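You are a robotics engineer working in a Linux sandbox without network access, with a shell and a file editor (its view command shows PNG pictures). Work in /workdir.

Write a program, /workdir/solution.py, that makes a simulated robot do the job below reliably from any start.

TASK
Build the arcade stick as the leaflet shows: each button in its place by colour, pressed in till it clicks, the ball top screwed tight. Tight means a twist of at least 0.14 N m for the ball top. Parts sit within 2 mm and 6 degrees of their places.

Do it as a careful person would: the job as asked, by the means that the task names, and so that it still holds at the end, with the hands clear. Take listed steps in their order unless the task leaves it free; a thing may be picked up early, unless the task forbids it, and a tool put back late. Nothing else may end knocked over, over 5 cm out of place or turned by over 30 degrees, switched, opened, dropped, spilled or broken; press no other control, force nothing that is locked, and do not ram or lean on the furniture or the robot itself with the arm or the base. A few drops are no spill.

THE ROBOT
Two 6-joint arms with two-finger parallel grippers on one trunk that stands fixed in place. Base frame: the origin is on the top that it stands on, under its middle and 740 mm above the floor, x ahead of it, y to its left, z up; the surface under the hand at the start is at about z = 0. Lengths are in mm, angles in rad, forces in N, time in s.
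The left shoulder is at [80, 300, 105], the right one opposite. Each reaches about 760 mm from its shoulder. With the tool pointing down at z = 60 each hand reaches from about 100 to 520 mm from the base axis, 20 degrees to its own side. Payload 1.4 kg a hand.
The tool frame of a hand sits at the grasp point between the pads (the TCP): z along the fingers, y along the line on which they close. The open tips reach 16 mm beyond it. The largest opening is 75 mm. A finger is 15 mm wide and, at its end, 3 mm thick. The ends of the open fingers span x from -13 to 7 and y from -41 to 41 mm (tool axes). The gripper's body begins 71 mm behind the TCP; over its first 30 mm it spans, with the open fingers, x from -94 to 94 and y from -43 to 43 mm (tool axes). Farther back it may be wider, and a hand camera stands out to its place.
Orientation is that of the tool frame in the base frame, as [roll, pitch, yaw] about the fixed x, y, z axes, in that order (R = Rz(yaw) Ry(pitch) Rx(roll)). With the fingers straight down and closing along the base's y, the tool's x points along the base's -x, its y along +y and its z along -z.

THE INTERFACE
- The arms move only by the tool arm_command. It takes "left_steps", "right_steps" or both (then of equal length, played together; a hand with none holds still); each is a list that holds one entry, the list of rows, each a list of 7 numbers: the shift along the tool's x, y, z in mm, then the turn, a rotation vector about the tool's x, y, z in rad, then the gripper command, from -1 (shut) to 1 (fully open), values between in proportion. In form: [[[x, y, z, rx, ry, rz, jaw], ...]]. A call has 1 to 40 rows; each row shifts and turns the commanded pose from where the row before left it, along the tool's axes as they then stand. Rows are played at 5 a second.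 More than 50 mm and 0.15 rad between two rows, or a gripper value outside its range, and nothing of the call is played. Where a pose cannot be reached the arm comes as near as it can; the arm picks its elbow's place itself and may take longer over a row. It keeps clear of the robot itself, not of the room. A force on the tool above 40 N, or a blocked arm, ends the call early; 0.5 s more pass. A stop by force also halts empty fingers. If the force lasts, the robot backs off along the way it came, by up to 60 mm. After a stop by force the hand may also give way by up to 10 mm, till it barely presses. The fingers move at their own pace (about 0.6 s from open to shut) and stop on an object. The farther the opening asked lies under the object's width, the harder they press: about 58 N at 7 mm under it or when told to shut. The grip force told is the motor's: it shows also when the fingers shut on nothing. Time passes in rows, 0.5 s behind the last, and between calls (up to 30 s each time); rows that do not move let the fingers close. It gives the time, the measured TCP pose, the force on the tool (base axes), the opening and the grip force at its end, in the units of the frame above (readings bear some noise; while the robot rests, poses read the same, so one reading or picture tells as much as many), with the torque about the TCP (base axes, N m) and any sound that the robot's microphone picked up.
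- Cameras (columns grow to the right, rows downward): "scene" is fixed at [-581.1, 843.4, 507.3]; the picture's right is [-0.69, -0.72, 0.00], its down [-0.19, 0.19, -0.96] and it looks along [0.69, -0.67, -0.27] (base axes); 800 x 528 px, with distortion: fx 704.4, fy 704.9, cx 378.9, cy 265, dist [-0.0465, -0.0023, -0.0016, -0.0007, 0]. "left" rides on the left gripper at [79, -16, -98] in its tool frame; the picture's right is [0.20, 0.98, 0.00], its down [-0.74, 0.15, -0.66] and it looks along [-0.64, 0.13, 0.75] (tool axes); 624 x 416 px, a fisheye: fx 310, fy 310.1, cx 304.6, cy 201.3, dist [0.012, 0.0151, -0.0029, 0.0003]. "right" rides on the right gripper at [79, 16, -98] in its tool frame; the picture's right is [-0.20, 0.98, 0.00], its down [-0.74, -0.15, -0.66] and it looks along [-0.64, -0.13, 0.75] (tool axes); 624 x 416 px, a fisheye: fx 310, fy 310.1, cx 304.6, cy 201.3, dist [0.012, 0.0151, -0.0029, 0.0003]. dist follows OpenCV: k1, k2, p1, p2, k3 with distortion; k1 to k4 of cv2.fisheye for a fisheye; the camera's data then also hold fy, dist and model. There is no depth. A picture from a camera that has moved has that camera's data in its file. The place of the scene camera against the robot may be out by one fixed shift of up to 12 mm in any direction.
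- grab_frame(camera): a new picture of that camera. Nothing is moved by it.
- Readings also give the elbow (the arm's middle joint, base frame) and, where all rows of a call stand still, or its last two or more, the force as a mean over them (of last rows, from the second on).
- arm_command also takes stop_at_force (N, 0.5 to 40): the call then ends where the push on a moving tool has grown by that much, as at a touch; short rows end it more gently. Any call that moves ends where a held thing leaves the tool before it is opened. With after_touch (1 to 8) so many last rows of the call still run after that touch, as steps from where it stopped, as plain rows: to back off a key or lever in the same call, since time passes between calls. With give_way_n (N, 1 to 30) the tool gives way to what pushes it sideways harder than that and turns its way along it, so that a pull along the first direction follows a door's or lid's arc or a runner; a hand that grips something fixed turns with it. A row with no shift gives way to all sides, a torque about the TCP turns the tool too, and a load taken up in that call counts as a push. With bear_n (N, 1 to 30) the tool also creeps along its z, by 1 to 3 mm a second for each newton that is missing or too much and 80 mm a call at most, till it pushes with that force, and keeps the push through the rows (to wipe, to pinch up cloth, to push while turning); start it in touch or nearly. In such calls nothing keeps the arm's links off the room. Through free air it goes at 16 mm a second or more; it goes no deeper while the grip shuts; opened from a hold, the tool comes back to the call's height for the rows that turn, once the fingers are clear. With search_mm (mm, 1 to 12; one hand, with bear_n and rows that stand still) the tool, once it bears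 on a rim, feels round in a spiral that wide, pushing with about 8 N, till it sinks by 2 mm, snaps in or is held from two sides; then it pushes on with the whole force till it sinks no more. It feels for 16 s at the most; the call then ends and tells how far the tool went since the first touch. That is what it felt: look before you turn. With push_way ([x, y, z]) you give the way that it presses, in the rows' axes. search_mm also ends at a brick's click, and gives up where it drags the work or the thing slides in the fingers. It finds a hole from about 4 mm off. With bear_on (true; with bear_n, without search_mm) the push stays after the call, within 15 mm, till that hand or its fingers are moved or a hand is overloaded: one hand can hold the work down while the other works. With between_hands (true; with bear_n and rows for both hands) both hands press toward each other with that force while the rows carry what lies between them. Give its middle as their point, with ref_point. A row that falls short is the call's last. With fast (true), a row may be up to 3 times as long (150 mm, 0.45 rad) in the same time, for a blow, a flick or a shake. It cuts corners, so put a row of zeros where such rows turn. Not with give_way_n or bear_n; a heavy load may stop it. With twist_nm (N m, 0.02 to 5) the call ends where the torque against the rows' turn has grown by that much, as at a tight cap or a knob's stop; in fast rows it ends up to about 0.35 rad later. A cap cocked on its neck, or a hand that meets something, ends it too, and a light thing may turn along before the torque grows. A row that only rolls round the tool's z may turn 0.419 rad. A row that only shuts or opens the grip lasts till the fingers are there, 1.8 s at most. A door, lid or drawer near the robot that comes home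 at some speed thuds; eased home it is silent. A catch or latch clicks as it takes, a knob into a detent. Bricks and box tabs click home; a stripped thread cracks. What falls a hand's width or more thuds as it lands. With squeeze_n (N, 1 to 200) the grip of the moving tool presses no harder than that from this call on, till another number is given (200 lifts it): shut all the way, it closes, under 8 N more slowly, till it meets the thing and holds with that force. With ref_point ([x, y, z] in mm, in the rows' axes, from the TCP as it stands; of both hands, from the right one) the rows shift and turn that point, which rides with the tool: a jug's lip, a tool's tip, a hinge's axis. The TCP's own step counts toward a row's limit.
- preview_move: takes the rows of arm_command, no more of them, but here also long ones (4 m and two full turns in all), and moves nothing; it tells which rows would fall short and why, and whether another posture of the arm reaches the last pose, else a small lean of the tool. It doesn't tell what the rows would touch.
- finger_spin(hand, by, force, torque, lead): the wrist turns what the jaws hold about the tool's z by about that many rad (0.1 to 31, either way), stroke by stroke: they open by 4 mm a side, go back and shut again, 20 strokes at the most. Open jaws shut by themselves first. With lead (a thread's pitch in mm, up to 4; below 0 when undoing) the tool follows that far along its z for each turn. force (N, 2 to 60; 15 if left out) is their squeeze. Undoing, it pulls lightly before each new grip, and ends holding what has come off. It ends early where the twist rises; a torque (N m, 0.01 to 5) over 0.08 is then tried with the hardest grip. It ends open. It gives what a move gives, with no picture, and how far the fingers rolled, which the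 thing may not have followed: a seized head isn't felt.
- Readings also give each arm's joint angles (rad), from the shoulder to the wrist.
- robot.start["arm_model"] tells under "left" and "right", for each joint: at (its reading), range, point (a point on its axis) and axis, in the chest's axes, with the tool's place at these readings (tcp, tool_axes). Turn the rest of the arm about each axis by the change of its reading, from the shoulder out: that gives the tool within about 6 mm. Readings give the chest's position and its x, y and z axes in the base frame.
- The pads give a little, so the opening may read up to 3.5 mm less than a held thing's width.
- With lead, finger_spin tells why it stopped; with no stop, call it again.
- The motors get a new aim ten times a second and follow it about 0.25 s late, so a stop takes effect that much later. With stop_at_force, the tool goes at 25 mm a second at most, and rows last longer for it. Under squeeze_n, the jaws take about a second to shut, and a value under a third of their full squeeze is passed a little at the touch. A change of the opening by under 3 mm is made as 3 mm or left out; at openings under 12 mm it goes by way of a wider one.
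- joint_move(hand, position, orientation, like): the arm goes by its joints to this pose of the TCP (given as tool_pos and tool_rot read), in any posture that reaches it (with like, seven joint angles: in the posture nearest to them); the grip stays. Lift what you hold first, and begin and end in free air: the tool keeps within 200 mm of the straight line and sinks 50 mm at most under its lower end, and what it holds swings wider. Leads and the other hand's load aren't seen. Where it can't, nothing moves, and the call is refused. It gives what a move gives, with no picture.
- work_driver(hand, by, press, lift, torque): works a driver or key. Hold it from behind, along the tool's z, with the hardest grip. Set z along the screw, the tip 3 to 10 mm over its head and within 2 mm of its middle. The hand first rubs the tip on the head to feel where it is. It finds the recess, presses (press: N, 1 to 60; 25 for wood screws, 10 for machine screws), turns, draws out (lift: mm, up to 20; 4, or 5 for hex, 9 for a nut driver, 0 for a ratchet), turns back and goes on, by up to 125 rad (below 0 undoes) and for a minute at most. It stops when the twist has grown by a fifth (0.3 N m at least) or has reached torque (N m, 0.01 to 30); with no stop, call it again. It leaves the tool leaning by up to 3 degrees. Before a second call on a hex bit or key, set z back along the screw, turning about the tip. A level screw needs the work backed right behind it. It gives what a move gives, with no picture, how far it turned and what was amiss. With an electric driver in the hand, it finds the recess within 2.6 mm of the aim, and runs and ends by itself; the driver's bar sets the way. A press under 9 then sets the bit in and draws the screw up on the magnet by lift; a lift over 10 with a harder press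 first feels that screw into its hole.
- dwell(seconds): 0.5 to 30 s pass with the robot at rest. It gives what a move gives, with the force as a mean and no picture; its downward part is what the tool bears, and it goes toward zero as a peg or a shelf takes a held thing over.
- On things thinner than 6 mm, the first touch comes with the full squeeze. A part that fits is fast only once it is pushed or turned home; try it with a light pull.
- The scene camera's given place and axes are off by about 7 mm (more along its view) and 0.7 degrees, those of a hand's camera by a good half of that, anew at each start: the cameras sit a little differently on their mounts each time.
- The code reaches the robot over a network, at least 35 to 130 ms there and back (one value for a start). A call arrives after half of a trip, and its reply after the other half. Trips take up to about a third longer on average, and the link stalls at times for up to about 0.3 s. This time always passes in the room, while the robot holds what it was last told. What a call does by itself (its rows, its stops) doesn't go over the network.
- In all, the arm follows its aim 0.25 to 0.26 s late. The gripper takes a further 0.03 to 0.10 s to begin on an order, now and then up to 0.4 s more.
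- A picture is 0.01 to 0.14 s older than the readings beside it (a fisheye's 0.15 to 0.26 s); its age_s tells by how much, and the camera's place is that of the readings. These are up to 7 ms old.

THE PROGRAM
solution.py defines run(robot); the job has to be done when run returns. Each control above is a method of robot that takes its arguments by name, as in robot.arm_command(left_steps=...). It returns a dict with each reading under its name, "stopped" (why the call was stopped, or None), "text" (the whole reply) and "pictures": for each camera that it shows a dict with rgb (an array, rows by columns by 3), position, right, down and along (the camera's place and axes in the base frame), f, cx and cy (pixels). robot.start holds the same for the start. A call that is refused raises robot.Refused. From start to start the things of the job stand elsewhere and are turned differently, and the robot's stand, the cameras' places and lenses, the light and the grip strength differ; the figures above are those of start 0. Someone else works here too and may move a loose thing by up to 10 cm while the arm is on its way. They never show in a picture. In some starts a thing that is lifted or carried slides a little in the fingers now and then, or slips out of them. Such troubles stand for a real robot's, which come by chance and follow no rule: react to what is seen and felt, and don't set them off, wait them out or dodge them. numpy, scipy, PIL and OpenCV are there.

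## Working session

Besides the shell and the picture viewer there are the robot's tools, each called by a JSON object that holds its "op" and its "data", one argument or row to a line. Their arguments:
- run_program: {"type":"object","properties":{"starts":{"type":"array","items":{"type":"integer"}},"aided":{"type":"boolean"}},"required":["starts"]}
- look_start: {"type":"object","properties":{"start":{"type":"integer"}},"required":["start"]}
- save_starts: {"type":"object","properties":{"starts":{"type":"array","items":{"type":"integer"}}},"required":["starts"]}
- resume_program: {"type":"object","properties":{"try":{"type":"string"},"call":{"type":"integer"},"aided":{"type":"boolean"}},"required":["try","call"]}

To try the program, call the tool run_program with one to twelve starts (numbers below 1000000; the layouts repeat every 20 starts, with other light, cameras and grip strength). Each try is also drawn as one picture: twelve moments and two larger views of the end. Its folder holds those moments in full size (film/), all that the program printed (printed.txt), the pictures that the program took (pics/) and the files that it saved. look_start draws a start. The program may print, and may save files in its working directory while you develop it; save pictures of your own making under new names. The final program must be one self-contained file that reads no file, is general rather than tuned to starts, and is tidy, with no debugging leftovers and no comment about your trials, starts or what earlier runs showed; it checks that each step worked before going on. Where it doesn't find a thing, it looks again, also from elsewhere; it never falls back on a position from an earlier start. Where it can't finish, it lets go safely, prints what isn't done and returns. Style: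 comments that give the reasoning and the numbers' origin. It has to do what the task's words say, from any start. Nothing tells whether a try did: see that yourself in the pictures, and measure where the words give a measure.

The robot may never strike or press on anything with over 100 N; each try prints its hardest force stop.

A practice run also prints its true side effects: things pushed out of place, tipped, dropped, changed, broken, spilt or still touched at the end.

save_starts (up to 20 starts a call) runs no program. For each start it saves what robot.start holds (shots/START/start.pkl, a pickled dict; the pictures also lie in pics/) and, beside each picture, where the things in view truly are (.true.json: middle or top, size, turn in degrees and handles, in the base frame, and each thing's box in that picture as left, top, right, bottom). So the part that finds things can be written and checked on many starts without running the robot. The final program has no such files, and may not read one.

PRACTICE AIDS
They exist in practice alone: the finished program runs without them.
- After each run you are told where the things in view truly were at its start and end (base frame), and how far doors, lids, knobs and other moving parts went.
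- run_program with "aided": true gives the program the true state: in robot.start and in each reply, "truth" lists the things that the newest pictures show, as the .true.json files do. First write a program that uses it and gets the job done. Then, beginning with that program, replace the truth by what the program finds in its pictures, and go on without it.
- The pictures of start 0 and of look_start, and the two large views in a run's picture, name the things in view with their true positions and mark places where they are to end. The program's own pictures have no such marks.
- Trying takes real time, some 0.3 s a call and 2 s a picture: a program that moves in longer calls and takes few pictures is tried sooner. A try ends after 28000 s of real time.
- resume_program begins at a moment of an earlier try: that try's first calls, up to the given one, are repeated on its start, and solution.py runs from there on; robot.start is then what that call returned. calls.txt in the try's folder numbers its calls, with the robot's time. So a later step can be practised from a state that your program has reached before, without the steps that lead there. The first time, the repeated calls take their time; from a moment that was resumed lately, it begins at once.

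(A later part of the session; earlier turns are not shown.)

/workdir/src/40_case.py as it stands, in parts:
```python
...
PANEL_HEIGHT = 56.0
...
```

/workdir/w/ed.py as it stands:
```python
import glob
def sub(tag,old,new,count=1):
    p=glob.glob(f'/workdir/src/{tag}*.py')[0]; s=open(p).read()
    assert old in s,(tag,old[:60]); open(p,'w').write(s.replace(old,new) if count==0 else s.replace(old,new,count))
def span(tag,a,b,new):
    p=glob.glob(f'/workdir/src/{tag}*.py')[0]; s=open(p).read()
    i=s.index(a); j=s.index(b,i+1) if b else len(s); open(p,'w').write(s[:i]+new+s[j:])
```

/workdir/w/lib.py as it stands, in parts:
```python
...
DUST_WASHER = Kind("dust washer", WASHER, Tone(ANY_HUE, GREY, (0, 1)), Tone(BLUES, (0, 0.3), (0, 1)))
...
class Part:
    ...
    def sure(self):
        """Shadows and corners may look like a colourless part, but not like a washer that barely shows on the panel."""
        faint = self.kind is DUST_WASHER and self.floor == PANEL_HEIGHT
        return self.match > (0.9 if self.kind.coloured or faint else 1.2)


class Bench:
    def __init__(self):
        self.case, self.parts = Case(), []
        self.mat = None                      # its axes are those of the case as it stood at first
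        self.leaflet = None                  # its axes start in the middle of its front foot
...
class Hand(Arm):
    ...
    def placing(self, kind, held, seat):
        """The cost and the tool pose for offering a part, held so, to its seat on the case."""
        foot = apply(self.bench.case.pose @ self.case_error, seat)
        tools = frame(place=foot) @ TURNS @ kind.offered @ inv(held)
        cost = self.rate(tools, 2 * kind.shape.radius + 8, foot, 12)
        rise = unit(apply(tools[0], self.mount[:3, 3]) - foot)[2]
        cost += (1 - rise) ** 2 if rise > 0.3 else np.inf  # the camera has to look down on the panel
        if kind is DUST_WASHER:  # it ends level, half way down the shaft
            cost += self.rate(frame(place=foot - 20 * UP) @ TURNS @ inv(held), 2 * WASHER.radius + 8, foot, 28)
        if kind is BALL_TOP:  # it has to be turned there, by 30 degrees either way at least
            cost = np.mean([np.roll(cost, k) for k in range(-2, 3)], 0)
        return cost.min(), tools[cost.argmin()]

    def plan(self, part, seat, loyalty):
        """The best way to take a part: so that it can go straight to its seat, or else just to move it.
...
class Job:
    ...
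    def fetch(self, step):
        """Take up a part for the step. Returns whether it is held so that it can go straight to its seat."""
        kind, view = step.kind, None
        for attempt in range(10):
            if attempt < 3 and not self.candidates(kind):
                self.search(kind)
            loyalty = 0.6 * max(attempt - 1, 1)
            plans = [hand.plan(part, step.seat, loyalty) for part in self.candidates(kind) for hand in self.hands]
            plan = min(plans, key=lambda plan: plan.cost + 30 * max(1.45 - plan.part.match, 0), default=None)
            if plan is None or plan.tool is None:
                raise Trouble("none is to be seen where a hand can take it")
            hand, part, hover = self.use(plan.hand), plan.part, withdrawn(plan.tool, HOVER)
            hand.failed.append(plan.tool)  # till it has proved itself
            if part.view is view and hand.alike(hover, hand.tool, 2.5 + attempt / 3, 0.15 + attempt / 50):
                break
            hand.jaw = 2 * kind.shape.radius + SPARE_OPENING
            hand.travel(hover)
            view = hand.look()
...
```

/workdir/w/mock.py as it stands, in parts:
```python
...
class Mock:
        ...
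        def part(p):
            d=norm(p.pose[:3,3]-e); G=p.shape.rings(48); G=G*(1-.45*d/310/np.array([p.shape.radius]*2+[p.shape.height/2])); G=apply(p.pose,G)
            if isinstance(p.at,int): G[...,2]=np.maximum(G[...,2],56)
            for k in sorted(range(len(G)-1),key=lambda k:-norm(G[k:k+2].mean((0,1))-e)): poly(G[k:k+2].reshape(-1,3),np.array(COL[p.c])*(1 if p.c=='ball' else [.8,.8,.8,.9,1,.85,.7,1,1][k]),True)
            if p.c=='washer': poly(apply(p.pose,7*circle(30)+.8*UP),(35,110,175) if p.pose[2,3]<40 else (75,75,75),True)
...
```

```bash
cd /workdir; cat w/mock.py
```

```text
"""crude offline stand-in: python3 mock.py START [option ...]"""
import sys,os,types,time,numpy as np,cv2,cam
cv2.setNumThreads(1)
import lib as L
from lib import frame,rot,apply,inv,norm,unit,UP,X,Y,level,circle,tilt_to
COL={'teal':(25,130,135),'yellow':(215,175,35),'red':(190,45,40),'purple':(110,65,150),'white':(215,215,210),'sleeve':(28,28,28),'washer':(48,46,48),'ball':(215,110,35)}
SH={'white':L.SMALL_BUTTON,'sleeve':L.SLEEVE,'washer':L.WASHER,'ball':L.BALL}
def texture():
    s=8; t=np.full((190*s,290*s,3),68,np.uint8); P=lambda p:(int(((p[1]+145)*s-.5)*16),int(((p[0]+95)*s-.5)*16))
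    def disc(p,r,c): cv2.circle(t,P(p),int(r*s*16),c,-1,cv2.LINE_AA,4)
    for h,r in zip(L.HOLES,L.HOLE_RADII): disc(h,r+3.2,(200,)*3); disc(h,r,(8,)*3)
    disc(L.SHAFT,27.3,(200,)*3); disc(L.SHAFT,25,(100,100,110))
    for a,b in zip(L.WHITE_STRIPE,L.WHITE_STRIPE[1:]): cv2.line(t,P(a),P(b),(200,)*3,25,cv2.LINE_AA,4)
    return (cv2.GaussianBlur((t/255).astype(np.float32)**2.2,(0,0),2.5)**(1/2.2)*255).astype(np.uint8)
class Refused(Exception): pass
class Mock:
    Refused=Refused
    def __init__(s,n,opts):
        s.rng=r=np.random.default_rng(n); s.s0=cam.start(n%20); T=cam.truth(n%20); s.tex=texture(); s.t=0; s.opts=opts; s.k=0
        g=lambda w:[np.array(t['centre'],float) for t in T if w in t['name']]
        s.case=g('case')[0]; s.case[2]=56; s.leaf=(g('leaflet')+[s.case+[275,0,0]])[0]*[1,1,0]-[96,0,0]; s.parts=[]
        for t in T:
            for c in COL:
                if c in t['name'].split(): s.parts.append(types.SimpleNamespace(c=c,name=t['name'],shape=SH.get(c,L.BIG_BUTTON),pose=frame(rot(np.radians(t['tilt'])*level(np.radians(t['yaw']))),t['centre']),at=None,done=0))
        for c,k in dict(teal=2,yellow=2,red=2,purple=2,white=2,sleeve=1,washer=1,ball=1).items():
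            if sum(p.c==c for p in s.parts)<k:
                off={'sleeve':[-154,170,-50],'washer':[-105,220,-44]}.get(c,[-100,-270,-36]); print('missing',c)
                s.parts.append(types.SimpleNamespace(c=c,name={'sleeve':'shaft sleeve','washer':'dust washer'}.get(c,c+' button'),shape=SH.get(c,L.BIG_BUTTON),pose=frame(rot(1.57*Y*(c=='sleeve')),s.case+off),at=None,done=0))
        for p in s.parts:
            if 'lying' in opts and p.c not in('washer','ball'): p.pose[:3,:3]=rot(r.choice([1.57,1.57,3.14])*level(r.uniform(0,7))); s.rest(p)
        s.arms={}
        for h in('left','right'):
            a=L.Arm(types.SimpleNamespace(start=s.s0),h); a.find_mount(s.s0['pictures'][h])
            a.errors=r.normal(size=18)*np.r_[.008,.01,.02,.04,.04,.04,0,.0003,.001,.002,.005,0,7,3,2,.004,.008,0]; a.cmd=a.read_tool(); a.q=a.read(); a.w=75.; a.load=None; a.F=0; a.M=0; a.sq=200; s.arms[h]=a
        s.start=dict(s.s0,truth=s.truth())
        v=L.View(s.s0['pictures']['left'],75); s.rays={h:L.View(s.s0['pictures'][h],75).rays(np.stack(np.meshgrid(np.arange(624),np.arange(416)),-1)).astype(np.float32) for h in s.arms}
    def truth(s): return [dict(name=p.name,centre=p.pose[:3,3].round(1).tolist(),tilt=round(np.degrees(L.angle_between(p.pose[:3,2],UP)))) for p in s.parts]+[dict(name='case',centre=list(s.case),yaw=-90),dict(name='leaflet',centre=list(s.leaf+[96,0,0]))]
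    def floor(s,p): d=np.abs(p-s.case)[:2]; return 56 if np.all(d<[95,145]) else 4 if np.all(d<[140,320]) else 0
    def rest(s,p):
        z=p.pose[:3,2]
        if p.c!='ball': z=UP*np.sign(z[2]) if abs(z[2])>.8 or p.c=='washer' else unit(z*[1,1,0])
        p.pose=frame(tilt_to(z),np.r_[p.pose[:2,3],s.floor(p.pose[:3,3])+p.shape.foot_depth(z)])
    def reply(s,text='',stopped=None):
        r=dict(stopped=stopped,text='time\n'+text if text else 'time',time=round(s.t,1),truth=s.truth())
        for h,a in s.arms.items():
            T=a.chain(a.q)[0]; r.update({h+'_tool_pos':T[:3,3].round(1).tolist(),h+'_tool_rot':L.Rotation.from_matrix(T[:3,:3]).as_euler('xyz').round(3).tolist(),h+'_gripper_width':round(a.w,1),h+'_wrist_force':[0,0,round(a.F,1)],h+'_moment':[0,0,a.M],h+'_grasp_force':20*bool(a.load)})
        return r
    def arm_command(s,left_steps=None,right_steps=None,squeeze_n=None,twist_nm=None):
        a=s.arms['left' if left_steps else 'right']; rows=np.array((left_steps or right_steps)[0]); text=''; s.t+=.2*len(rows)+.6; a.sq=squeeze_n or a.sq
        assert 1<=len(rows)<=40 and np.isfinite(rows).all()
        if norm(rows[:,:3],axis=1).max()>50 or norm(rows[:,3:6],axis=1).max()>.15: print('!!ROW TOO LONG'); raise Refused('row too long')
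        noise=s.rng.normal(size=6)*[.0008,.0005,.0005,.001,.001,.001]
        for row in rows:
            T0=a.true_tool(a.q); a.cmd=a.cmd@L.twist(row); q=a.solve(a.cmd)
            if a.slack(q)<-.03: text='out of reach'; a.cmd=a.chain(a.q)[0]; break
            T=a.true_tool(q+noise); w=(row[6]+1)*37.5; up=0; p=a.load; tip=apply(T,[-2.5,0,15.5]); a.M=0
            if p and p.at is None:
                f=apply(T@a.held,p.shape.foot*np.sign((T@a.held)[2,2]))-s.case; ok=abs((T@a.held)[2,2])>(.8 if p.shape.window else .94)
                if norm((f-L.SHAFT)[:2])<8 and f[2]>8: up=(35-(3.5 if p.c=="ball" else 25)*(ok and (norm((f-L.SHAFT)[:2])<(1.3 if p.c=="ball" else 5 if p.shape.window else 2.2) or a.inside)))-f[2]; a.inside=f[2]+max(up,0)<34
                elif np.all(np.abs(f[:2])<[95,145]): up=-f[2]-24*(ok and (norm((f-L.HOLES)[:,:2],axis=1).min()<1.7 or a.inside)); a.inside=f[2]+max(up,0)<-1
                if 'slip' in s.opts and f[2]>30 and s.rng.random()<.02:
                    p.pose=frame(rot(s.rng.normal(size=3)*2),p.pose[:3,3]); s.rest(p); a.load=None; a.w=0; a.cmd=a.chain(a.q)[0]; return s.reply(stopped='the held thing left the tool')
            for b in s.parts:
                if a.w<3 and isinstance(b.at,int) and norm((tip-b.pose[:3,3])[:2])<10:
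                    up=65-tip[2]
                    if up>7 and not b.done: b.done=1; text='heard: snap'
            a.F=max(up,0)*1.6; a.q=a.motors_for(L.shifted(T,max(up,0)*UP)); T=a.true_tool(a.q)
            if p and p.at is None: p.pose=T@a.held
            if p and p.at=='shaft':
                p.pose[2,3]=max(99,p.pose[2,3]+(T[:3,:3]@T0[:3,:3].T)[1,0]/6.28); a.M=.05+(p.pose[2,3]==99)*a.sq*.016; p.done=p.done or a.M>.3
                if twist_nm and a.M>twist_nm: a.cmd=a.chain(a.q)[0]; return s.reply(stopped='the twist has grown')
            if p and w>a.w+1:
                a.load=None; f=p.pose[:3,3]-s.case
                if p.at is None and a.inside:
                    if 'button' in p.name: p.at=int(norm((f-L.HOLES)[:,:2],axis=1).argmin()); p.pose=frame(place=s.case+L.HOLES[p.at]-7.5*UP)
                    else: p.at='shaft'; p.pose=frame(place=s.case+L.SHAFT+{'ball':49,'sleeve':13,'washer':1.2}[p.c]*UP); p.done=p.c!='ball'
                elif p.at is None: s.rest(p)
            if not a.load:
                for b in s.parts:
                    g=apply(inv(T)@b.pose,b.shape.grip*UP*(b.c!='sleeve'))
                    if w<2*b.shape.radius<a.w and abs(g[0]+2.5)<12 and abs(g[1])<a.w/2-b.shape.radius+1 and -10<g[2]<18:
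                        a.load=b; a.held=L.gripped(inv(T)@b.pose) if b.c!='ball' else frame((inv(T)@b.pose)[:3,:3],g*[1,0,1]); a.inside=False
                a.w=2*a.load.shape.radius-.4 if a.load else w
        return s.reply(text)
    def grab_frame(s,camera):
        a=s.arms[camera]; pic=dict(s.s0['pictures'][camera]); v=L.View(pic,a.w).place(a.true_tool(a.q),a.mount); e=v.pose[:3,3]
        R=s.rays[camera]@v.pose[:3,:3].T.astype(np.float32); dz=np.minimum(R[...,2:],-1e-3); at=lambda z:(e-s.case).astype(np.float32)+R*np.float32(z-e[2])/dz
        im=np.empty((416,624,3),np.uint8); im[:]=(85,135,100); g=at(0); im[(g[...,0]+s.case[0]>730)|(np.abs(g[...,1]-50)>650)]=(170,168,160); im[norm(g[...,:2]-[-15,476],axis=-1)<90]=COL['yellow']
        im[np.all(np.abs(at(4)[...,:2])<[140,320],-1)]=(35,110,175)
        def poly(P,c,hull=False):
            if not hull: P=np.vstack([np.linspace(p,q,12) for p,q in zip(P,np.roll(P,-1,0))])
            if (apply(inv(v.pose),P)[:,2]<0).all(): return
            px=(v.project(P)*16).astype(np.int32); cv2.fillPoly(im,[cv2.convexHull(px) if hull else px],tuple(map(float,c)),cv2.LINE_8,4)
        poly(s.leaf+np.array([[0,-210,0],[0,210,0],[96,210,265],[96,-210,265]]),(200,192,175))
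        def box():
            C=np.array([[1,1,0],[1,-1,0],[-1,-1,0],[-1,1,0]])*[95,145,0]+s.case
            for p,q in zip(C,np.roll(C,-1,0)): poly(np.array([p,q,q-52*UP,p-52*UP]),(75,90,105))
            g=at(56); m=np.all(np.abs(g[...,:2])<[95,145],-1); im[m]=cv2.remap(s.tex,(g[...,1]+145)*8-.5,(g[...,0]+95)*8-.5,cv2.INTER_LINEAR,borderMode=1)[m]
        def part(p):
            d=norm(p.pose[:3,3]-e); G=p.shape.rings(48); G=G*(1-.45*d/310/np.array([p.shape.radius]*2+[p.shape.height/2])); G=apply(p.pose,G)
            if isinstance(p.at,int): G[...,2]=np.maximum(G[...,2],56)
            for k in sorted(range(len(G)-1),key=lambda k:-norm(G[k:k+2].mean((0,1))-e)): poly(G[k:k+2].reshape(-1,3),np.array(COL[p.c])*(1 if p.c=='ball' else [.8,.8,.8,.9,1,.85,.7,1,1][k]),True)
            if p.c=='washer': poly(apply(p.pose,7*circle(30)+.8*UP),(35,110,175) if p.pose[2,3]<40 else (75,75,75),True)
        P=sorted(s.parts,key=lambda p:-norm(p.pose[:3,3]-e))
        [part(p) for p in P if p.pose[2,3]<45]; box(); [part(p) for p in P if p.pose[2,3]>=45]
        im[L.finger_mask(v,0)>0]=45
        im=cv2.GaussianBlur((im/255).astype(np.float32)**2.2,(0,0),.7)**(1/2.2)*255; pic['rgb']=np.clip(im+s.rng.normal(size=(416,624,1))*2,0,255).astype(np.uint8)
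        s.k+=1; cv2.imwrite(f'pics/{s.k:03d}_{camera}.png',pic['rgb'][...,::-1])
        return dict(s.reply(),pictures={camera:pic})
if __name__=='__main__':
    n=int(sys.argv[1]); d=f'/workdir/runs/m{n}'; os.system(f'rm -rf {d}; mkdir -p {d}/pics'); os.chdir(d); m=Mock(n,sys.argv[2:]); G={}
    exec(compile(open('/workdir/solution.py').read(),'/workdir/solution.py','exec'),G); t=time.time(); G['run'](m)
    print('MOCK',n,'undone',[(p.c,p.at) for p in m.parts if not p.done],f'sim {m.t:.0f}s pics {m.k} cpu {time.time()-t:.0f}s')
```

```bash
cd /workdir; grep -n "DROPPED" -A9 runs/m4/dev.txt | cut -c1-170 | head -40; cat src/30_arm.py
```

```text
67:[137 21s] DROPPED at [297.0, 1.0, 149.0]
68-[137 21s] TROUBLE in insert dropped on purpose
69-[137 21s]   recover
70-[150 22s]  travel L [311.0, 57.0, 95.0] pitch 0.30 roll 0.00 j6 -0.0 slack 0.63
71-[152 22s]  in_place False [ -12.6 -115.6   16.2]
72-[152 22s]  meas yello v140 d290 False 0.86 [288.0, -30.0, 72.0] tilt 23/0 err [-0.4, 0.7, -0.1]
73-[153 23s]  travel R [318.0, -302.0, 64.0] pitch 0.20 roll 0.00 j6 0.0 slack 0.61
74-[155 23s]  meas yello v155 d166 True 1.97 [322.0, -301.0, 16.0] tilt 2/0 err [0.3, 0.8, 0.3]
75-[157 23s]  meas yello v157 d143 True 1.97 [322.0, -301.0, 16.0] tilt 1/0 err [0.1, 0.7, 0.4]
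76-[160 23s]  grip 32.4 moved [0.1, 0.0, -0.3] 0.93 [-0.5, 0.0, 17.0] [-0.2, -0.0, -0.98] F [0.0, 0.0, 0.0]
# --------------------------------------------------------------------------------------------------
# The arm
# --------------------------------------------------------------------------------------------------
# Link sizes, reduced from robot.start["arm_model"]: a turning base, three pitch joints in one plane,
# a sideways wrist joint, and the roll, whose axis passes 44 mm in front of the TCP.
SHOULDER_OUT, UPPER_ARM, FOREARM, FOREARM_CRANK, WRIST_DROP = 20.0, 264.0, 252.2, 0.2402, 74.0
WRIST_TO_TCP = np.array([44.0, 0.0, 166.3])
FULL_OPENING = 75.0

# Corners of one finger in tool axes (y from its pad), triangulated from the hand cameras: the outer
# side from root to tip, the two ends of the tip, and the root of the sloping front edge.
FINGER = np.array([[5.5, 27.1, -58.6], [5.4, 7.6, -11.7], [5.1, 2.7, 16.3], [5.1, -0.5, 14.5],
                   [-10.1, -0.3, 11.6], [-67.0, 3.4, -52.6]])


class Trouble(Exception):
    """A step did not work; the text says what was seen or felt."""


class Misfit(Trouble):
    """A part did not go into its place."""


class Arm:
    """One arm. Its motors' angles are read; its links lie off them by offsets and sag that are fitted here."""

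    def __init__(self, robot, name):
        self.robot, self.name, self.reply = robot, name, robot.start
        self.side = 1 if name == "left" else -1
        model = robot.start["arm_model"][name]
        self.base = np.array(model["point"][0]) * [1, 1, 0] + [0, 0, robot.start["chest position"][2]]
        limits = np.array(model["range"], float)[[0, 1, 3, 4, 5, 6]]
        limits[0] = np.sort(-self.side * limits[0])
        limits[2, 0] = FOREARM_CRANK + 0.35  # the elbow keeps off its stretched posture
        limits[4] -= np.pi / 2
        self.limits = limits
        self.errors = np.zeros(18)  # joint offsets, sag per N m, and the shift and tilt of the arm's foot
        self.mount = np.eye(4)      # the camera in tool axes
        self.aim = self.read()      # where the motors are taken to be
        self.lead = np.zeros(6)     # how far their command runs ahead of that, to make up for friction
        self.jaw = FULL_OPENING
        self.snaps = 0              # how many have been heard during this arm's moves

    # ---- kinematics

    def chain(self, q):
        """The tool's pose, and each joint's axis and a point on it."""
        out, across = level(q[0]), level(q[0] + np.pi / 2)
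        points = [self.base, self.base + SHOULDER_OUT * out]
        for length, lean in ((UPPER_ARM, q[1]), (FOREARM, q[1] + q[2] - FOREARM_CRANK), (WRIST_DROP, sum(q[1:4]))):
            points.append(points[-1] + length * (np.sin(lean) * out + np.cos(lean) * UP))
        wrist = rot(q[0] * UP) @ rot((sum(q[1:4]) - np.pi) * Y) @ rot(q[4] * X)
        tool = wrist @ rot(q[5] * UP) @ DOWNWARD
        axes = [UP, across, across, across, wrist[:, 0], wrist[:, 2]]
        return frame(tool, points[-1] + tool @ WRIST_TO_TCP), np.array(axes), np.array(points + points[-1:])

    def solve(self, tools):
        """The joint angles for tool poses, elbow up; the elbow is stretched for those too far away."""
        axes = tools[..., :3, :3]
        x, y, z = np.moveaxis(tools[..., :3, 3] - axes @ WRIST_TO_TCP - self.base, -1, 0)
        turn = np.arctan2(y, x)
        m = np.stack([level(turn), level(turn + np.pi / 2), 0 * level(turn) + UP], -2) @ axes @ DOWNWARD
        pitch = np.arctan2(m[..., 0, 2], m[..., 2, 2])
        out, up = np.hypot(x, y) - SHOULDER_OUT + WRIST_DROP * np.sin(pitch), z + WRIST_DROP * np.cos(pitch)
        cosine = (out ** 2 + up ** 2 - UPPER_ARM ** 2 - FOREARM ** 2) / (2 * UPPER_ARM * FOREARM)
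        bend = np.arccos(np.clip(cosine, -1, 1))
        shoulder = np.arctan2(out, up) - np.arctan2(FOREARM * np.sin(bend), UPPER_ARM + FOREARM * np.cos(bend))
        elbow = bend + FOREARM_CRANK
        return np.stack([turn, shoulder, elbow, np.pi + pitch - shoulder - elbow,
                         -np.arcsin(np.clip(m[..., 1, 2], -1, 1)), np.arctan2(m[..., 1, 0], m[..., 1, 1])], -1)

    def weight_torques(self, q):
        """N m that the arm's own weight puts on the joints. Rough masses do: the sag is fitted."""
        tool, axes, points = self.chain(q)
        centres = np.array([(points[1] + points[2]) / 2, (points[2] + points[3]) / 2, points[4],
                            apply(tool, [-44, 0, -130]), apply(tool, [-35, 0, -80])])
        weights = np.array([14.5, 9.5, 4.5, 4.0, 7.0]) * (np.arange(5) >= np.arange(6)[:, None] - 1)
        levers = weights @ centres - weights.sum(1)[:, None] * points
        return (axes[:, 1] * levers[:, 0] - axes[:, 0] * levers[:, 1]) / 1000

    def stand(self, errors):
        """The move that takes the whole arm from where it should stand to where it does."""
        return frame(place=self.base) @ twist(errors[12:]) @ frame(place=-self.base)

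    def true_tool(self, motors, errors=None):
        errors = self.errors if errors is None else errors
        links = motors + errors[:6] + errors[6:12] * self.weight_torques(motors)
        return self.stand(errors) @ self.chain(links)[0]

    def motors_for(self, tool):
        links = self.solve(inv(self.stand(self.errors)) @ tool)
        motors = links - self.errors[:6]
        return motors - self.errors[6:12] * self.weight_torques(motors)

    def slack(self, motors):
        """How far the nearest joint is from its limit."""
        return np.minimum(motors - self.limits[:, 0], self.limits[:, 1] - motors).min(-1)

    def room(self, tools):
        """The slack at many tool poses at once, the sag left out."""
        return self.slack(self.solve(inv(self.stand(self.errors)) @ tools) - self.errors[:6])

    # ---- readings

    def reading(self, key):
        return np.array(self.reply[f"{self.name}_{key}"], float)

    def read_tool(self):
        return frame(Rotation.from_euler("xyz", self.reading("tool_rot")).as_matrix(), self.reading("tool_pos"))

    def read(self):
        return self.solve(self.read_tool())

    @property
    def tool(self):
        return self.true_tool(self.aim)

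    @property
    def opening(self):
        return float(self.reading("gripper_width"))

    @property
    def push(self):
        """The upward force on the tool, give or take 2 N of the joints' friction."""
        return self.reading("wrist_force")[2]

    def look(self):
        picture = self.robot.grab_frame(camera=self.name)["pictures"][self.name]
        return View(picture, self.opening).place(self.true_tool(self.read()), self.mount)

    def find_mount(self, picture):
        """The camera sits some mm off its given place; the outline of the open fingers tells where."""
        view = View(picture, self.opening)
        axes = Rotation.from_matrix(np.transpose([picture[k] for k in ("right", "down", "along")])).as_matrix()
        guess = inv(frame(axes, picture["position"])) @ self.read_tool()
        points, tangents, facing = [], [], []
        for sign in (1, -1):
            corners = (FINGER + view.opening / 2 * Y) * [1, sign, 1]
            sides = [sign * Y, sign * Y, UP, -sign * Y, -sign * Y]
            for a, b, count, side in zip(corners, corners[1:], (12, 10, 2, 4, 14), sides):
                for share in np.linspace(0.12, 0.88, count) if count > 2 else (0.4, 0.6):
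                    points.append(a + share * (b - a))
                    tangents.append(unit(b - a))
                    facing.append(side)
        edges = np.array(points), np.array(tangents), np.array(facing), brighter
        fit = Fit(view, lambda pose: edges, guess, [8] * 3 + [0.01] * 3, (16, 14, 10, 6, 4, 2, 2))
        self.mount = inv(fit.pose)
        return fit.share > 0.7

    # ---- motion

    def send(self, path, **options):
        """Play one row for each set of motor angles; returns why that ended early, or None."""
        commands = [self.aim + self.lead, *np.clip(np.array(path) + self.lead, *self.limits.T)]
        poses = [self.chain(q)[0] for q in commands]
        jaw = 2 * self.jaw / FULL_OPENING - 1
        rows = [[*map(float, step_between(a, b)), jaw] for a, b in zip(poses, poses[1:])]
        self.reply = self.robot.arm_command(**{f"{self.name}_steps": [rows]}, **options)
        self.snaps += "snap" in self.reply["text"] or "click" in self.reply["text"]
        reason = self.reply["stopped"] or ("out of reach" if "out of reach" in self.reply["text"] else None)
        self.aim, self.lead = (self.read(), np.zeros(6)) if reason else (commands[-1] - self.lead, self.lead)
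        return reason

    def play(self, path, **options):
        """Follow a path of any length. An arm that is stopped on it backs off along the way it came."""
        trail = np.array([self.aim, *path])
        for first in range(0, len(path), 40):
            reason = self.send(path[first:first + 40], **options)
            if reason:
                if "left the tool" in reason:  # the jaws would go on to shut on whatever is near
                    self.jaw = 50
                    self.send([self.aim])
                reached = np.argmin(norm(trail[:first + 41] - self.aim, axis=1))
                self.send(self.spaced(trail[max(reached - 2, 0):max(reached, 1)][::-1]))
                raise Trouble(f"the {self.name} arm stopped: {reason}")

    def spaced(self, postures, pace=36.0):
        """Rows through the postures, straight in joint space, with at most `pace` mm of travel in each."""
        path, last = [], self.aim
        for q in postures:
            if self.slack(q) < -0.05:
                raise Trouble(f"a pose is out of the {self.name} arm's reach")
            poses = [self.chain(last + share * (q - last))[0] for share in np.linspace(0, 1, 5)]
            steps = np.array([step_between(a, b) for a, b in zip(poses, poses[1:])])
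            # A turn counts as its arc at 330 mm, the ratio of a row's limits (50 mm, 0.15 rad).
            length = 4 * max(norm(steps[:, :3], axis=1).max(), 330 * norm(steps[:, 3:], axis=1).max())
            count = int(length / pace) + 1
            path += [last + (q - last) * (k + 1) / count for k in range(count)]
            last = q
        return path

    def slide(self, tool, pace=10.0, sway=0.0):
        """Go straight to a tool pose at `pace` mm a row, swaying on the way by up to `sway` mm.

        The sway runs mostly along the pads, the way in which the hand's camera judges places worst.
        """
        start = self.tool
        step = step_between(start, tool)
        count = int(max(norm(step[:3]), 330 * norm(step[3:])) / pace) + 1
        shortfall = self.aim - self.motors_for(start)
        oval = sway * np.c_[np.cross(start[:3, 1], UP), 0.35 * start[:3, 1], UP]
        path = [self.motors_for(shifted(start @ twist(share * step), np.sin(np.pi * share) * oval @ level(0.75 * k)))
                + shortfall for k, share in enumerate(np.linspace(0, 1, count + 1)[1:])]
        if min(map(self.slack, path)) < -0.03:
            raise Trouble(f"a line leaves the {self.name} arm's reach")
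        self.play(path + path[-1:])  # a row more, since pictures are a fifth of a second old

    def settle(self, tool, route=()):
        """Come down on a pose with every joint turning the way it turns in a further descent.

        Friction and play leave each joint up to 0.01 rad behind its command. Ending every approach
        alike makes that lag repeat, so what one picture shows can be corrected by the next approach.
        """
        goal = self.motors_for(tool)
        back = goal - self.motors_for(shifted(tool, -8 * UP))
        back[[0, 4, 5]] = 0.014, -0.024, 0.024
        back[1:4] = np.sign(back[1:4]) * np.maximum(np.abs(back[1:4]), [0.012, 0.016, 0.022])
        away = np.clip(goal + back, *self.limits.T)
        self.play(self.spaced([*route, away]) + [goal + (away - goal) * share for share in (1, 0.6, 0.3, 0.12, 0, 0)])
        self.take_reading()

    def take_reading(self):
        self.aim, self.lead = self.read(), self.aim + self.lead - self.read()
        if np.abs(self.lead).max() > 0.035:  # more than friction explains: the robot has set the command anew
            self.lead = np.zeros(6)

    def set_jaw(self, opening, squeeze=200):
        self.jaw = float(np.clip(opening, 0, FULL_OPENING))
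        self.play([self.aim], squeeze_n=squeeze)
```

```bash
cd /workdir/w; cat > /tmp/e.py <<'EOF'
from ed import *
sub('80','''            plan = min(plans, key=lambda plan: plan.cost + 30 * max(1.45 - plan.part.match, 0), default=None)
''','''            plan = min(plans, key=lambda plan: plan.cost + plan.part.handicap, default=None)
''')
sub('60','''        return self.match > (0.9 if self.kind.coloured or faint else 1.2)
''','''        return self.match > (0.9 if self.kind.coloured or faint else 1.2)

    @property
    def handicap(self):
        """Of two alike, a poorly seen part is taken last, and one that is in the way on the panel first."""
        return -10 if self.floor == PANEL_HEIGHT else 30 * max(1.45 - self.match, 0)
''')
sub('70','''        if kind is DUST_WASHER:  # it ends level, half way down the shaft
''','''        cost += 4 * max(tools[0, 2, 2] + 0.45, 0)  # fingers that lie nearly level give way under a push
        if kind is DUST_WASHER:  # it ends level, half way down the shaft
''')
EOF
PYTHONPATH=. python3 /tmp/e.py; cd ..; python3 build.py trace drop dall; cat build.py; cat w/st.py
```

```text
import glob,sys
src='\n\n'.join(open(f).read() for f in sorted(glob.glob('/workdir/src/[0-9]*.py')))
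open('/workdir/w/lib.py','w').write(src)
if len(sys.argv)>1:
    extra='' if sys.argv[1]=='final' else '\n\n'+open('/workdir/w/devhook.py').read()+''.join('\n\n'+open(f'/workdir/w/{a}.py').read() for a in sys.argv[1:])
    open('/workdir/solution.py','w').write(src+extra)
"""per step summary: number of locates, median share, median err"""
import sys,glob,pickle,re,numpy as np
for d in sorted(glob.glob(f'/workdir/runs/{sys.argv[1]}_*')):
    L=open(d+'/dev.txt').read().replace('np.float64','').split('=====')[1:]; out=[]
    for b in L:
        name=b.split()[0][:3]; R=re.findall(r'loc (\S+) foot .* err \[(.*)\] Fz',b); g=re.findall(r'moved \[.*?\] (\S+)',b)
        if not R: out.append(name+':-'); continue
        sh=np.median([float(r[0]) for r in R]); e=np.median([[float(x) for x in r[1].split(',')] for r in R],0)
        bad=len(R)>7 or np.abs(e).max()>1.9 or 'TROUBLE' in b or sh<.45
        if bad or len(sys.argv)>2: out.append(f"{name}{b.split()[2][0]}:n{len(R)} g{'/'.join(g)} s{sh:.2f} e{e[0]:.1f},{e[1]:.1f},{e[2]:.1f}"+' T'*b.count('TROUBLE'))
    print(d.split('_')[-1],' | '.join(out))
```

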